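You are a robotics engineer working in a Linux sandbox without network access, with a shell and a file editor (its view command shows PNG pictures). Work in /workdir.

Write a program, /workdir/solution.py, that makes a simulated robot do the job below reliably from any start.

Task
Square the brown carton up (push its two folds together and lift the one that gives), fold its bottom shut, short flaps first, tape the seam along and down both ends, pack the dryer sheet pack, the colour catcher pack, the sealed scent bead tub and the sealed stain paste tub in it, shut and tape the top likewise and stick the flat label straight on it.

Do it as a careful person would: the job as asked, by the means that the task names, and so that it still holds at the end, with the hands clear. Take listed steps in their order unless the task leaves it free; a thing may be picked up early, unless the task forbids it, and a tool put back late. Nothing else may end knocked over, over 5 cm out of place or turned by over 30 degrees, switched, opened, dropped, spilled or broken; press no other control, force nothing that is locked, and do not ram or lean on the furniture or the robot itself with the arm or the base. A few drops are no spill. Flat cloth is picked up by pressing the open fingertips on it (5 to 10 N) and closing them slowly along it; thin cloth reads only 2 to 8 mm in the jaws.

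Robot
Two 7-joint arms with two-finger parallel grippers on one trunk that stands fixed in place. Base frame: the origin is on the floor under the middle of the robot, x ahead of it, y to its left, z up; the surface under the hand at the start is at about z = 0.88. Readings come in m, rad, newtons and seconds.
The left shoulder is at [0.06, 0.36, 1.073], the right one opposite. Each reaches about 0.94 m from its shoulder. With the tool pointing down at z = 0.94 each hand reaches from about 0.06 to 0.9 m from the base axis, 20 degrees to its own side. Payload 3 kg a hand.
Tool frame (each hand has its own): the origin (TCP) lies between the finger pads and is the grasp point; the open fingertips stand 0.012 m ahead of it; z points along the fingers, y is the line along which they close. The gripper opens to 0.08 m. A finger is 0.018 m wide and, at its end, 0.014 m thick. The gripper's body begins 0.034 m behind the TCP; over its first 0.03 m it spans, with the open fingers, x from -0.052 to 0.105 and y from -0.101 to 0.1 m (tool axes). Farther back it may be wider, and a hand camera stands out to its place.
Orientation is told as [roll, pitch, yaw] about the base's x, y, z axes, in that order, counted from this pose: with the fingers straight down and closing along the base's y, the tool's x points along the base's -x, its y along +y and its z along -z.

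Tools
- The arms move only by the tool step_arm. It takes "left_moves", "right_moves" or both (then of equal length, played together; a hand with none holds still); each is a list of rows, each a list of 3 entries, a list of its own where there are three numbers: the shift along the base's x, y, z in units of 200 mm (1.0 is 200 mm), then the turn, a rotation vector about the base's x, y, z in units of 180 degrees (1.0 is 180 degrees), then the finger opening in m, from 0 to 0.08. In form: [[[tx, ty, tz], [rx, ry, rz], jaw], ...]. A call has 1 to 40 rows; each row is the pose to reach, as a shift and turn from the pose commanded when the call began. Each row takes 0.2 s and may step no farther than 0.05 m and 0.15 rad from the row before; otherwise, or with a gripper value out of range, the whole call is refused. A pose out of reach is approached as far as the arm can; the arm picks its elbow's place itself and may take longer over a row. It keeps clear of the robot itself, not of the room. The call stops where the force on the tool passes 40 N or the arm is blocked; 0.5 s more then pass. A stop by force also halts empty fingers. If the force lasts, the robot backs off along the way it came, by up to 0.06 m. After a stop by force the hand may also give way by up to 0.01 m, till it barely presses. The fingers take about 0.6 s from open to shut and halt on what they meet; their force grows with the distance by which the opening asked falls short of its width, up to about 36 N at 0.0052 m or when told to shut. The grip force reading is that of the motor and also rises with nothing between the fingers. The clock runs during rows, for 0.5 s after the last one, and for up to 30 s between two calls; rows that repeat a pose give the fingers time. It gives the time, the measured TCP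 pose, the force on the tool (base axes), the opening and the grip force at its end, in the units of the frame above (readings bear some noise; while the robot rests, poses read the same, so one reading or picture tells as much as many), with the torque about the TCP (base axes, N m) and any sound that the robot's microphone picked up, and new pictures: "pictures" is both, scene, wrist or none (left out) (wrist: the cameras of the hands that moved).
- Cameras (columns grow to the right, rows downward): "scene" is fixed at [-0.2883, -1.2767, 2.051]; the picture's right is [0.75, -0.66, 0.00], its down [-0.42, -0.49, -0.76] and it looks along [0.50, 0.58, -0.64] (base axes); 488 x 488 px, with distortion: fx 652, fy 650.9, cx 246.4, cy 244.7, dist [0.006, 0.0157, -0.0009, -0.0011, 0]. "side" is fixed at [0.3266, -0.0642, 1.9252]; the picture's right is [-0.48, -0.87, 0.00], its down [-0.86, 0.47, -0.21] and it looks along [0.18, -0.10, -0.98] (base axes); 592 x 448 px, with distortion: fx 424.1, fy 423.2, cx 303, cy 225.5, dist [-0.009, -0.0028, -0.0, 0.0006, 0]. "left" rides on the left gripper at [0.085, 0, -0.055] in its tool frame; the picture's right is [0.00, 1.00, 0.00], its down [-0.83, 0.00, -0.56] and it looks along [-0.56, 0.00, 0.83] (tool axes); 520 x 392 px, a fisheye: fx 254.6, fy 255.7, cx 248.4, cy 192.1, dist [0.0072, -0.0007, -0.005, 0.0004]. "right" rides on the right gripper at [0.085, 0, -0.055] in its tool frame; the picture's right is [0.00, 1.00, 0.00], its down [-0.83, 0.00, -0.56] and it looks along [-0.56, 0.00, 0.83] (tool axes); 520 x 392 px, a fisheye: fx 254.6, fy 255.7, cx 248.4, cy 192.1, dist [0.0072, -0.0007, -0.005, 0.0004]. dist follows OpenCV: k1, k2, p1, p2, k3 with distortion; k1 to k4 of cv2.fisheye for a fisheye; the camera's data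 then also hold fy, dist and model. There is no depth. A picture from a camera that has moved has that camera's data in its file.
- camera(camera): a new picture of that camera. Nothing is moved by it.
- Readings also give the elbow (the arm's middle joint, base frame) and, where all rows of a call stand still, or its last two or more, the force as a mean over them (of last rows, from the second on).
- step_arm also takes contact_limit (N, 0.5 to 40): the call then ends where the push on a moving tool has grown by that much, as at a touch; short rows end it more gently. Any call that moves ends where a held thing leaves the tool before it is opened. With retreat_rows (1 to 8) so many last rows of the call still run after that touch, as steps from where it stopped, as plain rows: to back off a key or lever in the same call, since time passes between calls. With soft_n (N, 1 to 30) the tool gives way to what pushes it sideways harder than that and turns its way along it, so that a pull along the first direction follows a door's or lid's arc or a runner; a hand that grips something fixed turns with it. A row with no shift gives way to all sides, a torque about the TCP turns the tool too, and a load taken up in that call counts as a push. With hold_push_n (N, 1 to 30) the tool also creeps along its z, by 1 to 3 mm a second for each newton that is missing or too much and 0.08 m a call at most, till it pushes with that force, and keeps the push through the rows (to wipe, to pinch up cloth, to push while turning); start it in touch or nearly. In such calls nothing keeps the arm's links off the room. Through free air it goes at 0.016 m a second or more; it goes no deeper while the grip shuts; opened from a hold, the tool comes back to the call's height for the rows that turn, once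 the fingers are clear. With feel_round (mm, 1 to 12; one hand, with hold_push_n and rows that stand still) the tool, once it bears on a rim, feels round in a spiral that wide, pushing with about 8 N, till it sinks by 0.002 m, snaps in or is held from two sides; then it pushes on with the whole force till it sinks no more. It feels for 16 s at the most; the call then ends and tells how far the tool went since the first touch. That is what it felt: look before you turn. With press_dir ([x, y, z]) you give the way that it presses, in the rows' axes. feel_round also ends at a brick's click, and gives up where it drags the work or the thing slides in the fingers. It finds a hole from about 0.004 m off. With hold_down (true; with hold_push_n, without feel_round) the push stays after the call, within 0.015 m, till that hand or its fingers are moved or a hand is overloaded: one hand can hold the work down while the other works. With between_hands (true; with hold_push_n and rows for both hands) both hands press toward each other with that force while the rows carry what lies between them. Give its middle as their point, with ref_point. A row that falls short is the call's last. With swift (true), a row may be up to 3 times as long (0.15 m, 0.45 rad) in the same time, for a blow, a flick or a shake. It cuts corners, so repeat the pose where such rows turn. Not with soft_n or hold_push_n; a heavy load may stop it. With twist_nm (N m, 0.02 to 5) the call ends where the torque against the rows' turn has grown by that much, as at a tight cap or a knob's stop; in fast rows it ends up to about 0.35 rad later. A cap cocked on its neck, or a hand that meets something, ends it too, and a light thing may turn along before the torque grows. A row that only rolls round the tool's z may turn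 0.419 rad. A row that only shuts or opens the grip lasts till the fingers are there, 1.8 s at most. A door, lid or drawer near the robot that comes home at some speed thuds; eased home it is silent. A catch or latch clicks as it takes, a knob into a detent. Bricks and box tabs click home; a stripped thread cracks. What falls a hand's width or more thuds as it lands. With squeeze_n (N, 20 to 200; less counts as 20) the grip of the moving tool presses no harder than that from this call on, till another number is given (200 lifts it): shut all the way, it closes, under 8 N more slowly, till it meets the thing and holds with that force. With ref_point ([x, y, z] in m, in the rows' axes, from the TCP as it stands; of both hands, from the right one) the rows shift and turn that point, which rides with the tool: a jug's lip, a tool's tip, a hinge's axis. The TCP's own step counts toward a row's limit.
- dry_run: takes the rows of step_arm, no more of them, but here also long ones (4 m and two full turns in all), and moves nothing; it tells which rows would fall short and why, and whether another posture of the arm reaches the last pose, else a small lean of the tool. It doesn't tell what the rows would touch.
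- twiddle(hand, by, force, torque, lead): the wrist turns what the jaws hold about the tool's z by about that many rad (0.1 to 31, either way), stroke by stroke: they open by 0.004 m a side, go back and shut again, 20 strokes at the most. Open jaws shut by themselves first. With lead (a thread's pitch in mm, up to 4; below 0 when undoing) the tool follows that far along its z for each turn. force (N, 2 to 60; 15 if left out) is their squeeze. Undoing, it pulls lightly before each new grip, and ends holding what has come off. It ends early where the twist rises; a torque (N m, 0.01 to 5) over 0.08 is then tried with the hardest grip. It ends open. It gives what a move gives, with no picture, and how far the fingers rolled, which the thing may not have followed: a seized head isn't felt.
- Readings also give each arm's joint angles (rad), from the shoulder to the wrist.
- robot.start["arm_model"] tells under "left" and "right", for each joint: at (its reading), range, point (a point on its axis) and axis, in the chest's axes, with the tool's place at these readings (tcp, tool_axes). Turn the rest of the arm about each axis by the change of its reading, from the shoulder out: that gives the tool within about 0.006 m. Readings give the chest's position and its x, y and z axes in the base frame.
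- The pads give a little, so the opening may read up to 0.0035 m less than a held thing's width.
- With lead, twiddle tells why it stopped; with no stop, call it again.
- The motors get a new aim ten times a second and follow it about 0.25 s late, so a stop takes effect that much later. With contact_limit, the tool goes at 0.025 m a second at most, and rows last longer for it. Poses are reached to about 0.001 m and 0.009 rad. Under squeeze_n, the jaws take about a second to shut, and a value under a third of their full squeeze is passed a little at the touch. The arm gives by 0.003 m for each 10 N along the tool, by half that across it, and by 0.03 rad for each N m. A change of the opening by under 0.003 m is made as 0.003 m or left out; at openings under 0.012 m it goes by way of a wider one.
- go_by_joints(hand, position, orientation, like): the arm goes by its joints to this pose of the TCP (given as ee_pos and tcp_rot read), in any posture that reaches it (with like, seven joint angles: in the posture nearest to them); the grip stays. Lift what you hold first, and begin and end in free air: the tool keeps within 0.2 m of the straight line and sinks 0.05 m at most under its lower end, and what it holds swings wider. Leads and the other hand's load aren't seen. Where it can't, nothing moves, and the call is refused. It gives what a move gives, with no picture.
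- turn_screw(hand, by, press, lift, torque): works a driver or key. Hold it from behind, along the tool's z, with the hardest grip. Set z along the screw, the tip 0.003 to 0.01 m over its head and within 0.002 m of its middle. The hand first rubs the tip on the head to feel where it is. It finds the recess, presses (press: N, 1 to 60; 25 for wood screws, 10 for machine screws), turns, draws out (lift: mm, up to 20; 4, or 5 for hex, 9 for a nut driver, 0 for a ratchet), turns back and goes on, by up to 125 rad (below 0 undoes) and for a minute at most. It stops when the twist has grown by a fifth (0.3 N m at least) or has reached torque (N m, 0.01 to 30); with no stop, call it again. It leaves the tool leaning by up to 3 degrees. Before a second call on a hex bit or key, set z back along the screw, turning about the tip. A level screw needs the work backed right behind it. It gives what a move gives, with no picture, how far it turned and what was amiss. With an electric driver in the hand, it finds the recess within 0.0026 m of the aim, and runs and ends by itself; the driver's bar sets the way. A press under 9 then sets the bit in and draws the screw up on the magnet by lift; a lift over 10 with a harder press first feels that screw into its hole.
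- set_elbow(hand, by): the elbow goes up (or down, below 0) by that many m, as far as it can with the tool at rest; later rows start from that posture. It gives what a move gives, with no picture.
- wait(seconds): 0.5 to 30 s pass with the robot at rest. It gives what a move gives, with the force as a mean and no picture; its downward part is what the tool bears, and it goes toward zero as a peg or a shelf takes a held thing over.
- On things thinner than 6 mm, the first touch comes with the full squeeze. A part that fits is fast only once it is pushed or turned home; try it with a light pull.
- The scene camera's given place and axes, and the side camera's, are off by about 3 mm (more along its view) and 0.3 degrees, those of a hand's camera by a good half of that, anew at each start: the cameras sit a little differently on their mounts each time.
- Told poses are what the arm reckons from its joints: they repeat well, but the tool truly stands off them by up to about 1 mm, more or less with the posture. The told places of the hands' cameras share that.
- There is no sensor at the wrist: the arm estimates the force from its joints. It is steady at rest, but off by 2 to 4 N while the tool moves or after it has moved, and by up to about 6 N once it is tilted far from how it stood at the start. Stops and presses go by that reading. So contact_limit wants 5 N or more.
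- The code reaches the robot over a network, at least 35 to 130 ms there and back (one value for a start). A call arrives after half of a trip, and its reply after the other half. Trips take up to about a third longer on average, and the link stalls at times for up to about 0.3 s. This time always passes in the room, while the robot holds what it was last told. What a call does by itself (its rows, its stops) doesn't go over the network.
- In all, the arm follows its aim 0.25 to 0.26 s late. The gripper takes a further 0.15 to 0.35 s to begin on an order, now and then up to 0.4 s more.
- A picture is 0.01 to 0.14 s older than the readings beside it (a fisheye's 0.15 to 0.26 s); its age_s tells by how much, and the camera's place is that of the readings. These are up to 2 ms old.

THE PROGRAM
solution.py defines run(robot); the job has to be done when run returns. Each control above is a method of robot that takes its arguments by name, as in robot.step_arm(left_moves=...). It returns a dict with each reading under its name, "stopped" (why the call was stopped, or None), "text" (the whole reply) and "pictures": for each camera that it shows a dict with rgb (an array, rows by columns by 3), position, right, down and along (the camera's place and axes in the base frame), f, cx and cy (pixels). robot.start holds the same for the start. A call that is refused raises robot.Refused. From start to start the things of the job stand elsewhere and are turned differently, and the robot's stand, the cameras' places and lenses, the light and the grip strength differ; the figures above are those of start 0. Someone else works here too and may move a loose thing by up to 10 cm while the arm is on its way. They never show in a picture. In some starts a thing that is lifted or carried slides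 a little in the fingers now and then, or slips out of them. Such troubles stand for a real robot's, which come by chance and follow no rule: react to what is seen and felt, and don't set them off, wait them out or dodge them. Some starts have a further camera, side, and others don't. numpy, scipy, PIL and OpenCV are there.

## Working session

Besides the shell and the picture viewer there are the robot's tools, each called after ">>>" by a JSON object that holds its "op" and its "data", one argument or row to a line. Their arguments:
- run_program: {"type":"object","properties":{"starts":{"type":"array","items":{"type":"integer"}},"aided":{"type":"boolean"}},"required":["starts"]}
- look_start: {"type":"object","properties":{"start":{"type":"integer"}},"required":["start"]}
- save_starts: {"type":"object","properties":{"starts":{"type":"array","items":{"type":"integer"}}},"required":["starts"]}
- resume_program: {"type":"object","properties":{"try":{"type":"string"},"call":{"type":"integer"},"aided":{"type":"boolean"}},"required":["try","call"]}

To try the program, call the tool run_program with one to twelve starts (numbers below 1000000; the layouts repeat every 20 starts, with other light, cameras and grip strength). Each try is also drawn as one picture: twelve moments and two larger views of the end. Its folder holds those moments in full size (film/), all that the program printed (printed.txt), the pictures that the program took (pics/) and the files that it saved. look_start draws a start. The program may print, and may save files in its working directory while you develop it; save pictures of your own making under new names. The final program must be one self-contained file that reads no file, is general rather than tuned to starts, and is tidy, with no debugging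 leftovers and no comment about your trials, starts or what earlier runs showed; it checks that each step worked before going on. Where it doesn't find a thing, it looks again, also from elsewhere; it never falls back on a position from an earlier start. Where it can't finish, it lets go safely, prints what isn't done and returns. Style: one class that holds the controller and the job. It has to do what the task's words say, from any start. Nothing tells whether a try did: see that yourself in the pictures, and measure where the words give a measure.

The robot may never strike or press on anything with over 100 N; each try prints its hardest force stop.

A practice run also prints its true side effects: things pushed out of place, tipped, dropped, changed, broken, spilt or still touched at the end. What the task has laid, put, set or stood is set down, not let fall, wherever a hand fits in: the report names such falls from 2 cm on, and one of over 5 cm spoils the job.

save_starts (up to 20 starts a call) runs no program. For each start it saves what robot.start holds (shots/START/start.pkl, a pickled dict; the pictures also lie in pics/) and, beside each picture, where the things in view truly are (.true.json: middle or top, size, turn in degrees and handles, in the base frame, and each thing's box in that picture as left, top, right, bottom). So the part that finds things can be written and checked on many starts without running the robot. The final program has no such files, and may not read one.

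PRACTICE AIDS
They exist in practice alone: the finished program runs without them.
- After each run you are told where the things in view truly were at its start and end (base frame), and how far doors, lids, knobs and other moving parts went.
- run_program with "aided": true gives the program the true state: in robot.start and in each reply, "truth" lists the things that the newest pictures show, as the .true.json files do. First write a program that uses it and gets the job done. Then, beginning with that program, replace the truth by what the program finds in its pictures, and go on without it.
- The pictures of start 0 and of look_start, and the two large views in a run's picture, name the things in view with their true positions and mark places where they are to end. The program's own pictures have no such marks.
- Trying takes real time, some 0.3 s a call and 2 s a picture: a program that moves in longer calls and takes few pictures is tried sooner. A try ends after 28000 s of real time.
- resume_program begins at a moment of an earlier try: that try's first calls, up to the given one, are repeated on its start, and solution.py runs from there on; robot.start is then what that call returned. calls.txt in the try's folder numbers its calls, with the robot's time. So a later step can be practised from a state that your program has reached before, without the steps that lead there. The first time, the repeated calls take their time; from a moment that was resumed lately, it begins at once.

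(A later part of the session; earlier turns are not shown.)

```bash
cd /workdir; sed -n 520,1020p dev/job.py
```

```text
        fold = self.drag_flat() + (LENGTH + WIDTH) / 2 * Y
        push, fork = self.push_pose, self.fork_pose

        def poses(lifter, angle, press=None, up=0.0):
            corner = fold + vec(0, -np.interp(angle, (7, 14, 20, 36, 45), (0, 0.006, 0.025, 0.12, 0.14)), up)
            if press is None:
                press = np.interp(angle, (7, 14, 20, 40, 80), (0.021, 0.019, 0.01, 0.005, 0.003))
            return self.stop_pose(corner - press / 2 * Y, angle), lifter(corner + press / 2 * Y, angle)

        self.both([poses(push, 2, -0.016, 0.12), poses(push, 2, -0.016, 0.02)])
        self.both([poses(push, 2, -0.016), poses(push, 2), poses(push, 7), poses(push, 14)], speed=0.03)
        self.both([poses(push, angle) for angle in (20, 28, 36)], speed=0.06, hold=5)
        self.both([poses(push, *at) for at in ((28, 0.003), (20, 0.002), (14, 0.001), (8, 0), (6, -0.016))], speed=0.06)
        self.go(right=[poses(push, 6, -0.016, 0.07)[1], poses(fork, 5, -0.016, 0.07)[1], poses(fork, 5, -0.016, 0.02)[1]])
        self.both([poses(fork, *at) for at in ((5, -0.016), (5, 0.005), (10, 0.012), (14, 0.012))], speed=0.03)
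        for angles in ((20, 28, 36, 40), (45, 50, 60, 70), (80, 90, 95, 100)):
            self.both([poses(fork, angle) for angle in angles], speed=0.06)
        p, rest = self.aim["left"][0], self.rest_pose("left")
        self.go(left=[(p + vec(0, 0.012, 0.03),), (p + vec(0, 0.05, 0.2),), (rest[0], DOWN), rest])
        self.go(right=[poses(fork, angle)[1] for angle in range(105, 131, 5)], speed=0.06)
        self.now = self.robot.wait(seconds=25)
        self.go(right=[poses(fork, angle)[1] for angle in range(125, 89, -5)], speed=0.06)
        self.go(right=poses(fork, 90, -0.02, 0.025)[1], speed=0.04)
        wall = fold + vec(0, -0.14 - LENGTH - CARD, 0.09)
        self.go(right=[(wall + vec(0, -0.06, 0.14), DOWN), (wall + vec(0, -0.055, 0.07), turn(X, -25) @ tool(Y, Z), 0.06)])
        self.go(right=[(wall - 0.045 * Y,), (wall + 0.055 * Y,), (wall + 0.02 * Y,)], speed=0.06)
        self.stand_back()
        self.seek("squared carton", BOTH, self.sight_lying)

    # ---- turning and shifting the carton

    def within_reach(self):
        return self.spot - np.clip(self.spot[0] - 0.53, 0.0, 0.035) * X

    @staticmethod
    def squeeze_poses(axis, roll, tilt, gap):
        """The left fingertip as a pivot on one end wall, and the right one's two as the drive on the other."""
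        pivot = turn(Z, 12) @ turn(X, 30) @ tool(-Y, Z)
        drive = turn(Y, roll) @ turn(X, -tilt) @ tool(Y, Z)
        half = (LENGTH / 2 + CARD + gap) * Y
        return ((axis + half - pivot @ vec(0.009, 0.014, 0.012), pivot, 0.0),
                (axis - half - 0.009 * abs(sin(tilt)) * Y - drive @ vec(0, 0, 0.012), drive, 0.07))

    def roll_over(self, middle, half, grip, goal, rolls, tilts, lift):
        """Lifts the carton between the hands, rolls it about y and sets it down at the goal.

        `half` is its half size in x and z and `grip` the place of the hands from its middle, both before the roll.
        """
        def squeeze(share, gap, up):
            angle = share * (rolls[1] - rolls[0])
            at = middle + share * (goal - middle)
            at[2] = TABLE + up + half[0] * abs(sin(angle)) + half[1] * abs(cos(angle))
            return self.squeeze_poses(at + turn(Y, angle) @ grip, rolls[0] + angle, np.interp(share, (0, 1), tilts), gap)

        self.go(right=(vec(middle[0] - 0.02, middle[1] - 0.2, TABLE + 0.3), DOWN))
        self.both([squeeze(0, 0.04, 0.12), squeeze(0, 0.025, 0.06)])
        self.both([squeeze(0, 0.02, 0)], speed=0.08)
        self.both([squeeze(0, -0.005, 0)], speed=0.03, hold=2)
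        self.both([squeeze(0, -0.005, lift)], speed=0.04)
        self.both([squeeze(share, -0.005, lift) for share in np.linspace(0, 1, 19)[1:]], speed=0.12, spin=0.5)
        self.both([squeeze(1, -0.005, 0), squeeze(1, 0.01, 0)], speed=0.03)
        self.both([squeeze(1, 0.03, 0.03), squeeze(1, 0.05, 0.15)])
        self.centre, self.yaw = goal, 0.0
        self.stand_back()
        self.relax()

    def stand_up(self):
        """Stands the carton on its top flaps, so that its bottom is up."""
        self.seek("squared carton", BOTH, self.sight_lying)
        self.roll_over(self.centre, (HEIGHT / 2 + FLAP, WIDTH / 2 + CARD), 0.028 * Z, self.within_reach(),
                       rolls=(-90, 0), tilts=(0, 0), lift=0.012)
        self.find_carton("open")

    def turn_upright(self):
        self.below = FLAP
        self.find_carton("shut")
        half = (HEIGHT + FLAP + CARD / 2) / 2
        middle = vec(*self.centre[:2], TABLE + half)
        self.roll_over(middle, (WIDTH / 2 + CARD, half), self.centre - middle - 0.024 * Z, self.within_reach(),
                       rolls=(-180, 0), tilts=(-10, 14), lift=0.03)
        self.below = CARD / 2
        self.find_carton("open")

    def slide(self, goal, yaw):
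        """Presses on the lid and slides the carton to a place and a yaw, in small circles that ease the turning."""
        def pose(centre, heading, up):
            return centre + (HEIGHT / 2 + CARD / 2 + 0.012 + up) * Z, turn(Z, heading) @ tool(-Z, -Y), 0.08

        above = self.spot + vec(0, -0.13, 0.32), DOWN
        self.find_carton("ajar", "shut")
        for _ in range(3):
            shift, by = vec(*(goal - self.centre)[:2], 0), 1.03 * (yaw - self.yaw)
            rounds = max(1, round(abs(by) / 20))
            self.go(right=[above, pose(self.centre, self.yaw, 0.08)])
            self.go(right=pose(self.centre, self.yaw, 0.006), speed=0.05)
            self.go(right=pose(self.centre, self.yaw, -0.005), speed=0.012)
            self.go(right=[pose(self.centre + t * shift + 0.015 * (turn(Z, 360 * rounds * t) @ Y - Y), self.yaw + t * by, -0.005)
                           for t in np.linspace(0, 1, 10 * rounds + 1)[1:]], speed=0.1)
            self.go(right=pose(self.centre + shift, self.yaw + by, 0.08), speed=0.06)
            self.go(right=[above, self.rest_pose("right")])
            self.centre += shift
            self.yaw = yaw = (yaw + 90) % 180 - 90
            self.relax()
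            self.find_carton("ajar", "shut")
            if np.linalg.norm((goal - self.centre)[:2]) < 0.02 and abs(yaw - self.yaw) < 7:
                return
        raise RuntimeError("the carton does not follow the hand")

    # ---- folding

    def at_carton(self, p, R, jaw=0.08):
        return self.centre + turn(Z, self.yaw) @ p, turn(Z, self.yaw) @ R, jaw

    def short_pose(self, hand, angle, away=0.0, jaw=0.08, up=0.0):
        """The lower finger on a short flap, with the near long flap between the jaws."""
        s, lever = SIDE[hand], 0.032
        point = vec(-0.034, s * (LENGTH / 2 + CARD / 2 - lever * sin(angle) + CARD / 2 * cos(angle) + away),
                    SHORT_HINGE + lever * cos(angle) + CARD / 2 * sin(angle) + up)
        R = turn(Y, 35) @ turn(X, s * 18 * angle / 92) @ tool(-s * Y, Z)
        return self.at_carton(point - R @ (TIP_EDGE - s * (jaw / 2 + 0.014) * Y), R, jaw)

    def far_pose(self, angle, up=0.0):
        """The right hand's fingertips on the far long flap."""
        lever = 0.072
        point = vec(WIDTH / 2 + CARD / 2 - lever * sin(angle) + CARD / 2 * cos(angle), -0.02,
                    HEIGHT / 2 + lever * cos(angle) + CARD / 2 * sin(angle) + up)
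        R = turn(Y, np.interp(angle, (10, 80), (-10, 25))) @ DOWN
        return self.at_carton(point - R @ vec(0.009, 0, 0.012) + 0.018 * max(0.0, sin(angle - 65)) * Z, R)

    def near_pose(self, angle, up=0.0, out=0.0):
        """The left hand's finger on the near long flap."""
        lever, jaw = 0.076, 0.035
        point = vec(-(WIDTH / 2 + CARD / 2 - lever * sin(angle) + CARD / 2 * cos(angle)), LENGTH / 2 - 0.02 + out,
                    HEIGHT / 2 + lever * cos(angle) + CARD / 2 * sin(angle) + up)
        R = turn(X, 25) @ tool(-Y, Z)
        return self.at_carton(point - R @ TIP_EDGE + jaw / 2 * X, R, jaw)

    def fold_flaps(self):
        """Folds both short flaps, then the long ones over them, which spring back to ajar and keep them down."""
        short = self.short_pose
        self.find_carton("open", "half folded")
        self.both([[short(hand, 0, away, up=up) for hand in BOTH] for away, up in ((0.06, 0.08), (0.03, 0))])
        self.both([[short(hand, angle) for hand in BOTH] for angle in (0, 15, 30, 45)], speed=0.03)
        self.yaw += 1.2 * self.shear    # the fingers drag the walls square, so that the flaps fit between them
        self.both([[short(hand, angle) for hand in BOTH] for angle in (60, 70, 80, 90, 97)], speed=0.03)
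        self.both([[short(hand, 97, jaw=jaw) for hand in BOTH] for jaw in np.linspace(0.076, 0.028, 13)])
        self.go(right=[short("right", 97, away, 0.028, 0.006) for away in (0, 0.06)], speed=0.05)
        self.go(right=[(self.aim["right"][0] + vec(0, -0.01, 0.15),), self.far_pose(-10, 0.06), self.far_pose(-10)])
        self.go(right=[self.far_pose(angle) for angle in (*range(0, 90, 10), 92)], speed=0.05)
        self.go(left=[short("left", 97, away, 0.06, 0.006) for away in (0, 0.06)], speed=0.05)
        self.go(left=[self.near_pose(10, out=0.05), self.near_pose(10)])
        self.go(left=[self.near_pose(angle) for angle in (*range(20, 91, 10), 94)], speed=0.05)
        self.go(self.near_pose(90, 0.08), self.far_pose(90, 0.08), speed=0.1)
        self.stand_back()
        self.find_carton("ajar", "shut")

    def spread_pose(self, hand, angle, lever=0.07, up=0.0, under=False):
        """The fingertips on or under a short flap that leans outward by `angle`."""
        s = SIDE[hand]
        R = turn(X, s * 52) @ tool(-s * Y, Z)
        point = vec(0, s * (LENGTH / 2 + lever * sin(angle)), SHORT_HINGE + lever * cos(angle) + up)
        return self.at_carton(point - R @ (TIP_EDGE + under * (0.018 + CARD) * X), R)

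    def spread_flaps(self):
        """Bends the short top flaps outward, so that a hand has room to set the goods down inside."""
        def poses(angles, **options):
            return [[self.spread_pose(hand, angle, **options) for hand in BOTH] for angle in angles]

        self.find_carton("open")
        self.both(poses([-25], up=0.06) + poses([-25]))
        self.centre[1] = self.spot[1] - 0.025       # the empty carton follows the hands, away from the goods
        self.both(poses((-10, 0, 15, 30, 45, *range(60, 121, 10))), speed=0.05)
        self.now = self.robot.wait(seconds=10)
        self.both(poses((100, 80, 60, 40)), speed=0.08)
        self.both(poses([40], up=0.08))
        self.stand_back()
        self.find_carton("spread")

    def raise_flaps(self):
        def poses(angles, lever=0.072, up=0.0):
            return [[self.spread_pose(hand, angle, lever, up, under=True) for hand in BOTH] for angle in angles]

        self.find_carton("spread")
        self.both(poses([90], 0.105, 0.17) + poses([90], 0.105))
        self.both(poses((*range(90, 29, -10), 15, 0, -10, -18)), speed=0.04)
        self.now = self.robot.wait(seconds=5)
        self.both(poses((0, 20, 40)), speed=0.06)
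        self.both(poses([40], up=0.1))
        self.stand_back()
        self.relax()
        self.find_carton("open")

    # ---- taping

    def on_lid(self, across, along, up):
        return self.centre + turn(Z, self.yaw) @ vec(across, along, HEIGHT / 2 + CARD / 2 + up)

    def gun_pose(self, along, up, lean):
        """The right hand's pose with the gun's roller on the line of the seam."""
        axes = turn(Z, self.yaw) @ turn(X, -lean) @ np.column_stack([-Z, -Y, -X])
        return self.on_lid(0, along, up) - axes @ ROLLER, axes @ self.GUN_HOLD

    def hold_pose(self, up):
        """The left hand with one fingertip on each long flap."""
        R = turn(Z, 5) @ turn(X, 44) @ tool(-Y, Z)
        return self.on_lid(0, 0.035, up) - R @ TIP_EDGE, R, 0.08

    def take_gun(self):
        self.places.setdefault("tape gun", vec(self.spot[0], self.spot[1] - 0.36, 0))
        self.go(right=(self.spot + vec(-0.02, -0.35, 0.26), turn(Y, 10) @ DOWN))
        origin, axes = self.find("tape gun", "right")
        self.go(right=(origin + 0.13 * Z, axes @ self.GUN_HOLD))
        p, _, _ = self.pick("right", "tape gun", (np.zeros(3), self.GUN_HOLD, HANDLE), (0.085, 0.04), squeeze=200)
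        self.go(right=(p + 0.04 * Z,), speed=0.04)
        self.go(right=(p + 0.25 * Z,))

    def present_end(self, yaw):
        """Turns the end that is to be taped toward the right hand's reach."""
        self.slide(self.spot + vec(np.clip(0.53 - self.spot[0], 0.0, 0.03), 0.015, 0), yaw)

    def press_roller(self, along):
        """Lowers the roller from just over the lid until it presses on it. Returns its height."""
        hanging = self.now["right_wrist_force"][2]
        for up in np.arange(0.011, 0, -0.001):
            self.go(right=self.gun_pose(along, up, -10), speed=0.02)
            if self.now["right_wrist_force"][2] - hanging > 9:
                return up
        raise RuntimeError("the roller does not meet the lid")

    def tape_end(self, covered):
        """Rolls tape up the far end wall and along the seam to past its middle; it is then to reach `covered`."""
        self.find_carton("ajar", "shut")
        self.take_gun()
        self.go(left=self.hold_pose(0.08))
        self.go(left=self.hold_pose(0.006), speed=0.05)
        self.go(left=self.hold_pose(-0.01), speed=0.015)
        if not self.sight_carton(("shut",), ("left",)):
            raise RuntimeError("the flaps do not lie shut")
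        beside = self.gun_pose(-0.17, 0.02, -5)
        halfway = (beside[0] + self.aim["right"][0]) / 2 + 0.03 * Z, turn(Z, 55) @ tool(X - Z, Y + Z / 2)
        self.way_back[1].insert(0, halfway)
        self.go(right=[halfway, beside])
        for along in (-0.113, -0.109, -0.105):
            self.go(right=self.gun_pose(-0.135, -0.056, -35))
            self.go(right=[self.gun_pose(along, up, -35) for up in (-0.056, -0.002)], speed=0.03)
            if "rip" in self.now["text"]:
                break
            self.go(right=self.gun_pose(-0.135, -0.002, -35))
        else:
            raise RuntimeError("the tape does not take on the wall")
        corner = (-0.119, 0.004, -35), (-0.116, 0.012, -35), (-0.108, 0.015, -30), (-0.097, 0.015, -10)
        self.go(right=[self.gun_pose(*at) for at in corner], speed=0.03)
        up = self.press_roller(-0.097)
        self.go(right=self.gun_pose(-0.045, up, -10), speed=0.03)
        self.go(left=[self.hold_pose(0.04), self.rest_pose("left")])
        self.go(right=self.gun_pose(0.035, up, -10), speed=0.05)
        self.go(right=[self.gun_pose(0.02, 0.13, -5), self.gun_pose(-0.17, 0.06, -5)], speed=0.15)
        self.put_back()
        self.stand_back()
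        self.find_carton("shut")
        seam = np.array([self.on_lid(0, along, 0) for along in np.arange(-0.095, covered, 0.005)])
        taped = np.zeros(len(seam), bool)
        for view in self.look(BOTH):
            pixels = project(view, seam[None]).astype(np.float32)
            taped |= cv2.remap(evidence(view, "tape"), pixels, None, cv2.INTER_LINEAR)[0] > 0
        if taped.mean() < 0.93:
            raise RuntimeError("the tape has gaps")

    # ---- packing

    def in_carton(self, x, y):
        return np.all(np.abs((vec(x, y, 0) - self.centre) @ turn(Z, self.yaw))[:2] < (WIDTH / 2, LENGTH / 2))

    def floor(self, x, y):
        label, axes = self.frame("label", *self.places["label"])
        on_board = np.all(np.abs((vec(x, y, 0) - label) @ axes + 0.075 * X)[:2] < vec(*BOARD) / 2)
        return TABLE + 2 * CARD if self.in_carton(x, y) else BOARD_TOP if on_board else TABLE

    def obstacles(self, name, give=0):
        """The top faces of what stands round one of the goods, with the spread flaps pressed down by `give`."""
        if name not in GOODS:
            return []
        (label, axes), yaw = self.frame("label", *self.places["label"]), self.places["label"][2]
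        return [rectangle(label, yaw, LABEL), rectangle(label + 0.026 * axes[:, 0], yaw, FEEDER),
                *(self.centre + carton_faces(0, self.below, self.flaps - vec(0, give, 0, give))[-4:] @ turn(Z, self.yaw).T),
                *(face for other in GOODS if other != name and other in self.places
                  for face in self.layers(other, *self.places[other])[-1][1])]

    def choose_grasp(self, name, hand):
        """The plainest grasp that has room, its yaw, and whether it will do for setting the thing into the carton."""
        (width, length, height), inward = GOODS[name], -SIDE[hand]
        if width == length:
            options = [((-0.008 * Z, turn(Z, yaw) @ DOWN, width), yaw, True)
                       for yaw in inward * vec(60, 45, 75, 30, 90, 15, 105, 0, 120, -15, -30)]
        else:
            options = [((vec(0, y, 0.045 - height), turn(Z, 90 * inward) @ DOWN, width), 90 * inward, y == 0)
                       for y in (0, 0.014, -0.014, 0.026, -0.026)]
            options += [((vec(x, 0, -0.005), turn(Y, -lean) @ DOWN, length), 0, False)
                        for x, lean in ((0, 0), (0, 20), (-0.005, 20), (-0.01, 20))]
        origin, axes = self.frame(name, *self.places[name])
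        points = np.vstack([face.mean(0) + scale * (outlines([face])[0] - face.mean(0))
                            for face in self.obstacles(name, give=14) for scale in (1, 0.75, 0.5, 0.25)])

        def room(option):
            offset, R, held = option[0]
            local = ((points - origin) @ axes - offset) @ R
            gaps = [np.column_stack([np.abs(local - front)[:, :2] - vec(*size[:2]) / 2, local[:, 2] - front[2]])
                    for front, size in hand_boxes(min(0.08, held + 0.022))]
            return min(0.003, np.linalg.norm(np.maximum(gaps, 0), axis=2).min())

        best = max(options, key=room)
        if room(best) == 0:
            raise RuntimeError(f"there is no room for the fingers round the {name}")
        return best

    def pack_one(self, name, home):
        """Sets one of the goods into its slot, or, if it can only be held askew, first back to its free `home`."""
        slot = SLOTS[name]
        goal = self.centre + turn(Z, self.yaw) @ vec(*slot, 0)
        hand, other = sorted(BOTH, key=lambda hand: max(np.hypot(p[0] - 0.06, p[1] - 0.36 * SIDE[hand])
                                                       for p in (self.places[name], goal)))
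        aside = vec(0.4, self.spot[1] + (0.72 if other == "left" else -0.3), TABLE + 0.32)
        self.go(**{other: (aside, DOWN), hand: (None, DOWN, 0.08)})
        high = TABLE + 0.2
        self.move(hand, (vec(*self.places[name][:2], high + 0.02), turn(Z, -60 * SIDE[hand]) @ DOWN))
        self.find(name, hand)
        grasp, yaw, direct = self.choose_grasp(name, hand)
        offset, R, width = grasp
        p, _, jaw = self.pick(hand, name, grasp, (0.11, 0.045, 0.024), squeeze=20)
        if not direct:
            origin, axes = self.frame(name, *home)
            free = origin + axes @ offset
            self.move(hand, (vec(*p[:2], free[2] + 0.005),), (free + 0.005 * Z, axes @ R), (free + 0.001 * Z,), speed=0.03)
            self.move(hand, (None, None, jaw), hold=2)
            self.way_back = None
            self.move(hand, (free - 0.04 * axes @ R[:, 2],), (vec(*free[:2], high),))
            return
        is_tub = slot[0] < 0
        final = self.yaw - 180 * SIDE[hand] * is_tub
        leaning = turn(Z, self.yaw) @ turn(X, 8 * np.sign(slot[1])) @ turn(Y, 5 * is_tub) @ turn(Z, 180 * is_tub) @ DOWN
        goal[2] = TABLE + max(2 * CARD + GOODS[name][2] + offset[2] + 0.004, 0.05)
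        inward = turn(Z, self.yaw) @ vec(-0.01 * np.sign(slot[0]), 0, 0)
        above = vec(*goal[:2], high) + inward, turn(Z, final) @ DOWN
        between = vec(*(p + goal)[:2] / 2, high), turn(Z, (yaw + final) / 2) @ DOWN
        self.move(hand, (p + 0.04 * Z,), speed=0.04)
        self.move(hand, (vec(*p[:2], high),), between, above)
        self.way_back[1].insert(0, between)
        self.move(hand, (goal + inward + 0.08 * Z, leaning), (goal + 0.055 * Z,))
        self.move(hand, (goal,), hold=1, contact_limit=12)
        if self.measured(hand)[0][2] > goal[2] + 0.01:
            raise RuntimeError(f"the {name} does not go down into the carton")
        self.move(hand, (None, None, width + 0.012), hold=2)
        self.way_back = None
        self.move(hand, (goal + 0.03 * Z,), above, squeeze_n=200)
        self.places[name] = vec(*goal[:2], 0 if is_tub else self.yaw + 90)
        self.find(name, hand)
        self.move(hand, (between[0] + 0.05 * Z, between[1], 0.08))

    def pack(self):
        self.find_carton("spread")
        self.go(left=(self.spot + vec(-0.01, 0.34, 0.26), turn(Y, 5) @ DOWN))
        for name in GOODS:
            self.places.setdefault(name, self.places["label"] - 0.14 * X)
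            self.find(name, "left", reach=0.16)
        homes = dict(self.places)
        for name in 6 * list(GOODS):
            if not self.in_carton(*self.places[name][:2]):
                try:
                    self.pack_one(name, homes[name])
                except RuntimeError as trouble:
                    print(f"Trying again: {trouble}.")
                    self.let_go()
        self.go(*((vec(*self.aim[hand][0][:2], TABLE + 0.28), DOWN) for hand in BOTH))
        self.stand_back()
        self.relax()
        self.find_carton("spread")
        for name in GOODS:
            self.find(name, *BOTH, reach=0.04)
            if not self.in_carton(*self.places[name][:2]):
                raise RuntimeError(f"the {name} is not in the carton")

    # ---- labelling

    def take_label(self):
        """Pinches the label's free edge and peels it off the feeder. Returns the tool's axes in the label's frame."""
        R = turn(Y, 35) @ tool(X, Y)
        self.swing("left", self.spot + vec(0.04, 0.34, 0.24), R, (0.4, 0.1, 0.2, 2.3, -1.6, 0.55, 0.4))
        origin, axes = self.find("label", "left")
        p = origin + axes @ vec(0.004 - LABEL[0] / 2, 0, 0.013)
        self.go(left=[(p + vec(-0.05, 0, 0.03), axes @ R, 0.04), (p + vec(-0.03, 0, -0.004),)])
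        self.go(left=(p - 0.004 * Z,), speed=0.03)
        self.go(left=[(p, None, 0.015), (p, None, 0.015), (p, None, 0.0)], hold=3, squeeze_n=200)
        self.go(left=(p + vec(-0.002, 0, 0.05),), speed=0.03)
        self.go(left=(p + 0.15 * Z,), speed=0.08)
        if not self.now["left_gripper_width"] and self.sight("label", self.look(["left"]), reach=0):
            raise RuntimeError("the label has stayed on the feeder")
        return R

    def stick_label(self):
        """Lays the label on one long flap, hanging end first, and presses it down from that end on."""
        def at(along, up):
            return self.on_lid(LABEL_ACROSS, along, up)

        self.find_carton("shut")
        R = turn(Z, self.yaw - 90) @ self.take_label()
        presser = turn(Z, self.yaw) @ turn(X, 20) @ tool(-Z, -Y)
        self.go(right=[(None, turn(Z, 45) @ DOWN), (self.on_lid(-0.06, -0.11, 0.13), turn(Z, -15) @ presser)])
        self.go(left=[(at(0.025, 0.13), R), (at(0.025, 0.095),)], hold=3)
        self.go(left=[(at(0.025, 0.075),), (at(0.039, 0.055),), (at(0.047, 0.04),), (at(0.051, 0.025),)], speed=0.04)
        self.go(right=[(at(-0.075, 0.06), presser, 0.04), (at(-0.045, 0.03),)])
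        self.go(right=(at(-0.045, 0.011),), speed=0.02, hold=3)
        self.go(left=(at(0.051, 0.027), R, 0.012), hold=3)
        self.go(left=[(at(0.061, 0.031),), (at(0.082, 0.036),)], speed=0.02)
        self.go(left=(at(0.2, 0.15),))
        for along in np.linspace(-0.026, 0.05, 5):
            self.go(right=[(self.aim["right"][0] + 0.011 * Z,), (at(along, 0.022),), (at(along, 0.011),)], speed=0.03, hold=3)
        self.go(right=[(self.aim["right"][0] + 0.05 * Z,), (at(-0.06, 0.16), presser, 0.08)])

    def check_label(self):
        def shape(across, along, yaw):
            return [(1, [rectangle(self.on_lid(across, along, 0), self.yaw + 90 + yaw, LABEL)])]

        def sighted():
            (_, _, yaw), match = fit(self.look(["right"]), "not card", shape, [(LABEL_ACROSS, 0, 0)], (0.002, 0.002, 2))
            return match > GOOD_MATCH and abs(yaw) < 6

        self.seek("straight label", ["right"], sighted)

    # ---- the job

    def let_go(self):
        """Lifts the hands clear and puts back what one of them still carries."""
        if self.way_back and "left the tool" in self.now["text"]:
            self.way_back = None
        carrier = self.way_back and self.way_back[0]
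        self.go(**{hand: (None, None, 0.0 if hand == carrier else min(0.08, self.now[hand + "_gripper_width"] + 0.016))
                   for hand in BOTH}, hold=2)
        self.go(*((vec(*p[:2], max(p[2] + 0.02, TABLE + 0.22)),) for p, _ in self.aim.values()), speed=0.1)
        if carrier:
            self.put_back()

    def attempt(self, step):
        for _ in range(3):
            try:
                step()
                return True
            except (RuntimeError, self.robot.Refused) as trouble:
                print(f"Trouble: {trouble}.")
            try:
                self.let_go()
                self.go(*((vec(*p[:2], max(p[2], TABLE + 0.34)), None, 0.08) for p, _ in self.aim.values()))
                self.relax()
            except (RuntimeError, self.robot.Refused) as trouble:
                print(f"The hands do not come clear: {trouble}.")
                break
        return False

    def steps(self):
        def taping(side):
            return [(f"turn one end of the {side} to the gun", lambda: self.present_end(42)),
                    (f"tape that end of the {side}", lambda: self.tape_end(covered=0.015)),
                    (f"turn the other end of the {side} to the gun", lambda: self.present_end(42 - 180)),
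                    (f"tape the rest of the {side}", lambda: self.tape_end(covered=0.096))]

        return [("find the work place", self.survey),
                ("square the carton up", self.square_up),
                ("stand it bottom up", self.stand_up),
                ("fold its bottom shut", self.fold_flaps),
                *taping("bottom"),
                ("set it straight", lambda: self.slide(self.spot, 0)),
                ("turn it upright", self.turn_upright),
                ("spread its short flaps", self.spread_flaps),
                ("pack the goods", self.pack),
                ("raise the short flaps", self.raise_flaps),
                ("fold its top shut", self.fold_flaps),
                *taping("top"),
                ("turn it for the label", lambda: self.slide(self.within_reach() + 0.015 * Y, 80)),
                ("stick the label on", self.stick_label),
                ("check the label", self.check_label)]

    def run(self):
        for hand in BOTH:
            self.calibrate(hand)
        steps = self.steps()
        while steps and self.attempt(steps[0][1]):
            steps.pop(0)
        print("Not done: " + "; ".join(text for text, _ in steps) + "." if steps else "Done.")


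def run(robot):
    Packer(robot).run()
```

```bash
cd /workdir; cat dev/harness.py; echo ------; cat mk.py; echo ------; cat dev/s_tip.py; echo ------; cat dev/lydata.py; echo -----; cat /tmp/ly2.py; ls runs | tail -20
```

```text
import pickle, copy, traceback, time
LOG, FITS, SHOTS, STATES, TRUTH = [], [], [], {}, {}
np.set_printoptions(precision=4, suppress=True, linewidth=200)
TRACE = open("trace.txt", "w")
COUNT = [FIRST]


def trace(*a):
    print("[%d]" % COUNT[0], *a, file=TRACE, flush=True)


def where():
    f = [f for f in traceback.extract_stack() if hasattr(Packer, f.name) and f.name not in ("play", "go", "both", "move", "swing", "run", "attempt", "look", "seek", "sight", "sight_carton", "sight_lying", "find", "find_carton")]
    return "/".join("%s:%d" % (x.name, x.lineno) for x in f[-2:])


def keep(o):
    STATES[COUNT[0]] = copy.deepcopy({a: v for a, v in o.__dict__.items() if a not in ("robot", "now")})


plain_fit = fit


def fit(views, colour, shape, guesses, steps):
    t = time.process_time()
    best, match = plain_fit(views, colour, shape, guesses, steps)
    FITS.append((COUNT[0], list(range(len(SHOTS) - len(views), len(SHOTS))), [{k: v[k] for k in ("position", "cast", "clear") if k in v} for v in views], colour, shape(*best), best, match))
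    trace("FIT#%d" % (len(FITS) - 1), where(), colour, best, "match %.2f" % match, "%.1fs" % (time.process_time() - t))
    return best, match


class Spy:
    def __init__(self, robot, owner):
        self._r, self._o = robot, owner
        self.start, self.Refused = robot.start, robot.Refused

    def __getattr__(self, name):
        def call(**k):
            o = self._o
            keep(o)
            r = getattr(self._r, name)(**k)
            COUNT[0] += 1
            LOG.append((name, k, {a: v for a, v in r.items() if a not in ("pictures", "truth")}))
            extra = [l for l in r["text"].split("\n") if not l.startswith(("left_", "right_", "chest", "clock", "truth", "left joints", "right joints", "stops so far", "hardest press"))]
            if name == "camera":
                T = {t["name"]: t for t in r.get("truth", [])}
                TRUTH.update(T)
                SHOTS.append(("%d %s" % (COUNT[0], where().split("/")[0]), k["camera"], r["pictures"][k["camera"]], T, {h: o.measured(h) for h in SIDE}))
            else:
                trace(where(), "t=%.0f" % r["clock"], *["%s F%s w%.1f" % (h[0], np.round(r[h + "_wrist_force"]).astype(int).tolist(), 1000 * r[h + "_gripper_width"]) for h in SIDE if h + "_moves" in k or k.get("hand") == h or name == "wait"], " | ".join(extra)[:330])
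            return r
        return call


class Dev(Packer):
    tries = 3

    def __init__(self, robot):
        TRUTH.update({t["name"]: t for t in robot.start.get("truth", [])})
        Packer.__init__(self, Spy(robot, self))
        if STATE:
            self.__dict__.update(pickle.loads(STATE))

    def snap(self, cam="scene"):
        return self.robot.camera(camera=cam)

    def sight(self, name, views, reach=0.12):
        ok = Packer.sight(self, name, views, reach)
        t = [t for shot in SHOTS[-len(views):] for k, t in shot[3].items() if k.endswith({"flat carton": "brown carton", "label": "flat label"}.get(name, name))]
        if t and ok:
            t = t[0]
            c, yaw = vec(*t["centre"]), t["yaw"]
            if name == "flat carton":
                c, yaw = c + 0.0925 * turn(Z, yaw) @ X, yaw + 90
            if name == "tape gun":
                c = c - turn(Z, yaw) @ vec(0.0455, 0.0175, 0)
            if "pack" in name or name == "label":
                yaw += 90
            trace("   ERR", name, np.round(1000 * (self.places[name] - c)[:2], 1), "%.1f" % ((self.places[name][2] - yaw + 90) % 180 - 90), "tilt", t["tilt"], "z", t["centre"][2])
        return ok

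    def joints(self, form="%.0f"):
        return " ".join(("%s=" + form) % ("".join(w[0] if w != "bottom" else "B" for w in k.split()[2:]), t["now"]) for k, t in sorted(TRUTH.items()) if "now" in t and "carton " in k and abs(t["now"]) > 0.5)

    def note(self, tag="", cams=("scene",)):
        TRUTH.clear()
        for cam in cams:
            self.snap(cam)
        b = TRUTH.get("brown carton", {})
        trace("NOTE", tag, b.get("centre"), b.get("yaw"), b.get("tilt"), self.joints("%.1f"), "F", *[np.round(self.now[h + "_wrist_force"]).astype(int) for h in SIDE],
              "err", *[np.round(1000 * (self.measured(h)[0] - self.aim[h][0])).astype(int) for h in SIDE])

    def gun(self, tag=""):
        t = {t["name"]: t for t in self.snap("right").get("truth", [])}.get("red tape gun")
        p, R = self.measured("right")
        G = R @ self.GUN_HOLD.T
        trace("GUN", tag, t and np.round(1000 * (t["centre"] - p) @ G, 1), t and (t["yaw"], t["tilt"]), "F", np.round(vec(*self.now["right_wrist_force"]) @ turn(Z, self.yaw), 1), "T", np.round(vec(*self.now["right_torque"]) @ G, 2), TRUTH.get("brown carton", {}).get("centre"))

    def sight_carton(self, states, hands):
        TRUTH.clear()
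        ok = Packer.sight_carton(self, states, hands)
        b = TRUTH.get("brown carton")
        if b:
            c = vec(*b["centre"]) + turn(Z, b["yaw"]) @ Y * (WIDTH + CARD) / 2 * np.sign(b["centre"][2] - 0.97)
            trace("   ERR carton", ok, np.round(1000 * (self.centre - c), 1), "%.1f" % ((self.yaw - b["yaw"]) % 180 - 90), "tilt", b["tilt"], self.joints())
        return ok

    def sight_lying(self):
        TRUTH.clear()
        ok = Packer.sight_lying(self)
        b = TRUTH.get("brown carton")
        if b:
            trace("   ERR lying", ok, np.round(1000 * (self.centre - b["centre"])[:2], 1), "yaw", b["yaw"], self.joints())
        return ok

    def let_go(self):
        trace("LET GO", traceback.format_exc(limit=0).strip())
        self.snap()
        if self.tries == 1:
            raise SystemExit
        Packer.let_go(self)

    def part(self, first, last=99):
        if not self.cast:
            for hand in BOTH:
                self.calibrate(hand)
        for k, (text, step) in list(enumerate(self.steps()))[first:last + 1]:
            trace("STEP", k, text)
            keep(self)
            if not self.attempt(step):
                print("Not done:", k, text)
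                return
        print("Done.")


def run(robot):
    c = Dev(robot)
    try:
        script(c)
    except SystemExit:
        pass
    finally:
        keep(c)
        for name, what in (("shots", SHOTS), ("log", LOG), ("states", STATES), ("fits", FITS)):
            pickle.dump(what, open(name + ".pkl", "wb"))
------
import sys,glob,pickle,textwrap,os,re
code=sys.argv[1]
if os.path.exists(code): code=open(code).read()
state=b''
if len(sys.argv)>2:
    d=sorted(glob.glob(f'runs/{sys.argv[2]}*'))[-1]
    state=pickle.dumps(pickle.load(open(d+'/states.pkl','rb'))[int(sys.argv[3])])
job=open('dev/job.py').read().split('\ndef run(robot):')[0]
open('solution.py','w').write(job+'\nSTATE = %r\nFIRST = %d\n'%(state,int(sys.argv[3]) if state else 0)+open('dev/harness.py').read()+'\n\ndef script(c):\n'+textwrap.indent(code,'    ')+'\n')
compile(open('solution.py').read(),'solution.py','exec')
------
c.tries = 1
c.part(0, 0)
rng = np.random.default_rng(int(1e4 * c.robot.start["left_ee_pos"][0]))
c.centre, c.below, c.flaps = c.spot + vec(0, -0.3, 0.047), CARD / 2, vec(*FLAPS["spread"])
c.go(left=(c.spot + vec(-0.01, 0.34, 0.26), turn(Y, 5) @ DOWN))
for name in GOODS:
    c.places.setdefault(name, c.places["label"] - 0.14 * X)
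    c.find(name, "left", reach=0.16)
homes = dict(c.places)
for name in GOODS:
    try:
        c.move("left", (vec(*c.places[name][:2], TABLE + 0.2), turn(Z, -60) @ DOWN, 0.08))
        grasp, yaw, direct = c.choose_grasp(name, "left")
        p, R, jaw = c.pick("left", name, grasp, (0.11,), squeeze=20)
        if "tub" in name:
            q = vec(c.spot[0] + (0.04 if "scent" in name else -0.05), c.spot[1] + 0.08, p[2] + 0.002)
            c.move("left", (p + 0.07 * Z,), (q + 0.07 * Z, turn(Z, -15) @ DOWN), speed=0.1)
            c.move("left", (q,), contact_limit=10)
        else:
            q = p + vec(rng.uniform(-0.02, 0.0), rng.uniform(-0.01, 0.01), 0.001)
            A = turn(Z, rng.uniform(-10, 25) * -np.sign(p[1] - c.places["label"][1]))
            c.move("left", (p + 0.005 * Z,), (q, A @ R), speed=0.03)
        c.move("left", (None, None, 0.08), hold=3)
        if "pack" in name:
            q[2] = BOARD_TOP + GOODS[name][2] + 0.004
            c.move("left", (q,), (q - 0.02 * A @ X,), hold=1)
            c.move("left", (q - 0.075 * A @ X + 0.002 * Z,), speed=0.24)
    except RuntimeError as e:
        print(e)
    c.move("left", (vec(*c.aim["left"][0][:2], TABLE + 0.2), None, 0.08))
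c.go(left=(c.spot + vec(-0.01, 0.34, 0.26), turn(Y, 5) @ DOWN))
trace("VIEWS", len(SHOTS))
c.snap("left")
T = dict(TRUTH)
for name in list(GOODS)[2:]:
    t = [v for k, v in T.items() if k.endswith(name)][0]
    p = vec(*t["centre"])
    print(name, t["centre"], t["yaw"], t["tilt"])
    if p[2] < 0.8:
        continue
    for z, yaw in ((TABLE + 0.22, -60), (p[2] + 0.125, -90), (p[2] + 0.085, -90), (TABLE + 0.2, 0)):
        c.move("left", (vec(*p[:2], z), turn(Z, yaw) @ DOWN, 0.075))
        c.snap("left")
------
import sys,pickle,re,glob,numpy as np,cv2
sys.path.insert(0,'/workdir/dev')
import job
from job import *
def load():
    out=[]
    for d in sorted(glob.glob('/workdir/runs/07[478]_*'))+['/workdir/runs/073_start30']:
        S=pickle.load(open(d+'/shots.pkl','rb')); st=pickle.load(open(d+'/states.pkl','rb')); st=st[max(st)]
        if '073' in d: todo=[(k,'dryer sheet pack',j) for j,k in zip((0,0,0,0,4,4),(72,73,74,75,98,100))]; k0=60
        else:
            k0=int(re.search(r'VIEWS (\d+)',open(d+'/trace.txt').read()).group(1))
            names=list(GOODS) if '074' in d else list(GOODS)[2:]
            todo=[(k0+1+4*i+j if j<4 else k0,n,j) for i,n in enumerate(names) for j in range(5)]
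        for k,name,j in todo:
            TT={}
            for s in S[:k+1]: TT.update(s[3])
            tr={n:[v for kk,v in TT.items() if kk.endswith(n)][0] for n in GOODS}
            out.append(dict(run=d[-11:],name=name,j=j,shot=S[k],tr=tr,st=st))
    return out
def packer(e):
    import copy
    c=Packer.__new__(Packer); c.__dict__.update(copy.deepcopy(e['st'])); c.lying=dict.fromkeys(GOODS,False)
    for n,t in e['tr'].items(): c.places[n]=vec(*t['centre'][:2],t['yaw']+90); c.lying[n]=t['tilt']>45
    tag,hand,pic,T,poses=e['shot']
    c.picture=lambda h:pic; c.measured=lambda h:poses[h]; c.now={hand+'_gripper_width':0.075}
    return c,hand
if __name__=='__main__':
    D=load(); pickle.dump(D,open('/tmp/lydata.pkl','wb'))
    ims=[]
    for e in D:
        if 'pack' in e['name'] and e['tr'][e['name']]['tilt']>60 and e['j'] in (0,) and len(ims)<12:
            c,hand=packer(e); v=c.look([hand])[0]
            u,w=project(v,vec(*e['tr'][e['name']]['centre'])).astype(int)
            ims.append(cv2.resize(np.pad(v['rgb'],((60,60),(60,60),(0,0)))[w:w+120,u:u+120],(180,180)))
    cv2.imwrite('/workdir/v/m.png',np.vstack([np.hstack(ims[:6]),np.hstack(ims[6:])])[...,::-1])
-----
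import sys; sys.path.insert(0,'dev')
from lydata import *
from multiprocessing import Pool
D=pickle.load(open('/tmp/lydata.pkl','rb'))
plain=job.evidence
def ev(view,colour):
    if not colour.startswith('B'): return plain(view,colour)
    k,sig,off,sc=eval(colour[1:])
    light=cv2.GaussianBlur(view["rgb"].astype(np.float32), (0, 0), 0.6).max(2)
    light=cv2.morphologyEx(light,cv2.MORPH_CLOSE,np.ones((k,k)))
    seen=np.clip((light/(cv2.GaussianBlur(light,(0,0),sig)+1)-off)/sc,-1,1)
    return (cv2.GaussianBlur(seen, (0, 0), 1.5) * view["clear"]).astype(np.float32)
job.evidence=ev
def case(a):
    e,colour,ring=a
    c,hand=packer(e); name=e['name']; true=c.places[name].copy()
    views=c.look([hand],c.obstacles(name))
    def shape(x,y,yaw):
        o,_=c.frame(name,x,y,yaw); s=vec(*c.size(name)[:2])
        if 'tub' in name: return c.layers(name,x,y,yaw)
        return [(1,[rectangle(o,yaw,s)])]+([(0,[rectangle(o,yaw,s-0.02)])] if ring else [])
    p,m=fit(views,colour or name,shape,around(vec(true[0]+0.033,true[1]-0.021,0),0.1,0.02,(0,-45,45,90)),(0.0067,0.0067,5))
    er=p-true
    return m,1000*np.hypot(*er[:2]),(er[2]+90)%180-90
if __name__=='__main__':
  for kind,colour,ring in eval(sys.argv[1]):
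    E=[e for e in D if kind in e['name'] and e['tr'][e['name']]['tilt']>60 and e['j'] in eval(sys.argv[2])]
    with Pool(2) as p: R=p.map(case,[(e,colour,ring) for e in E])
    print(kind,colour,ring)
    for j in eval(sys.argv[2]): print('  ',j,' '.join('%.2f/%.0f/%.0f'%r for e,r in zip(E,R) if e['j']==j))
071_start5
072_start20
073_start24
073_start26
073_start27
073_start29
073_start30
073_start34
074_start42
074_start43
074_start46
074_start47
074_start48
074_start52
075_start53
076_start53
077_start53
078_start55
078_start57
078_start58
```

```bash
cd /workdir; cat slips.py; cat tsum.py
```

```text
import pickle,glob,sys,numpy as np
for f in sorted(g for a in sys.argv[1:] for g in glob.glob(f'/workdir/runs/{a}*/log.pkl')):
    L=pickle.load(open(f,'rb'))
    L=[e[-1] for e in L if isinstance(e[-1],dict) and 'clock' in e[-1]]
    for i,r in enumerate(L):
        if 'left the tool' in r['text']:
            h='left' if '(left hand)' in r['text'] else 'right'
            prev=[(round(L[j]['clock'],1),L[j][h+'_ee_pos'][2],L[j][h+'_gripper_width']) for j in range(i-3,i)]
            print(f[14:27],i,prev,'->',round(r['clock'],1),r[h+'_ee_pos'],'thud' in r['text'])
import sys,re,glob,pickle,numpy as np
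for d in sorted(glob.glob(f'runs/{sys.argv[1]}*')):
    print('==',d)
    T=open(d+'/trace.txt').read().split('\n')
    step=None; info={}
    for l in T:
        m=re.search(r'STEP (\d+)',l)
        if m: step=int(m.group(1)); info[step]=dict(F=0,h=[],m=1,x=[],n=l.split()[0]); continue
        if step is None: continue
        for f in re.findall(r'F\[([^\]]*)\]',l):
            v=np.linalg.norm(eval('['+f+']'))
            if v>info[step]['F']: info[step]['F']=v; info[step]['at']=l.split()[1].split(':')[-1]
        m=re.search(r'match ([-\d.]+)',l)
        if m: info[step]['m']=min(info[step]['m'],float(m.group(1)))
        m=re.search(r'heard[^|]*',l)
        if m: info[step]['h'].append(l.split()[1].split(':')[-1]+':'+''.join(w[0] for w in re.findall(r'rip|snap|thud|click|crack|\bknock',m.group(0))))
        if 'LET GO' in l or 'out of reach' in l or 'short' in l.split('t=')[-1] and 'STEP' not in l: info[step]['x'].append(l[:200])
    print(' '.join('%d%s:F%.0f@%s,m%.2f%s'%(k,v['n'],v['F'],v.get('at'),v['m'],(' '+'.'.join(x.split(':')[1] for x in v['h'])) if v['h'] else '')+' |' for k,v in info.items()))
    for k,v in info.items():
        for x in v['x']: print('  ',k,x)
```

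```bash
cd /workdir; python3 slips.py 06 07; nproc; free -g | head -2
```

```text
2
               total        used        free      shared  buff/cache   available
Mem:               3           0           3           0           0           3Traceback (most recent call last):
  File "/workdir/slips.py", line 4, in <module>
    L=[e[-1] for e in L if isinstance(e[-1],dict) and 'clock' in e[-1]]
                                      ~^^^^
KeyError: -1
```

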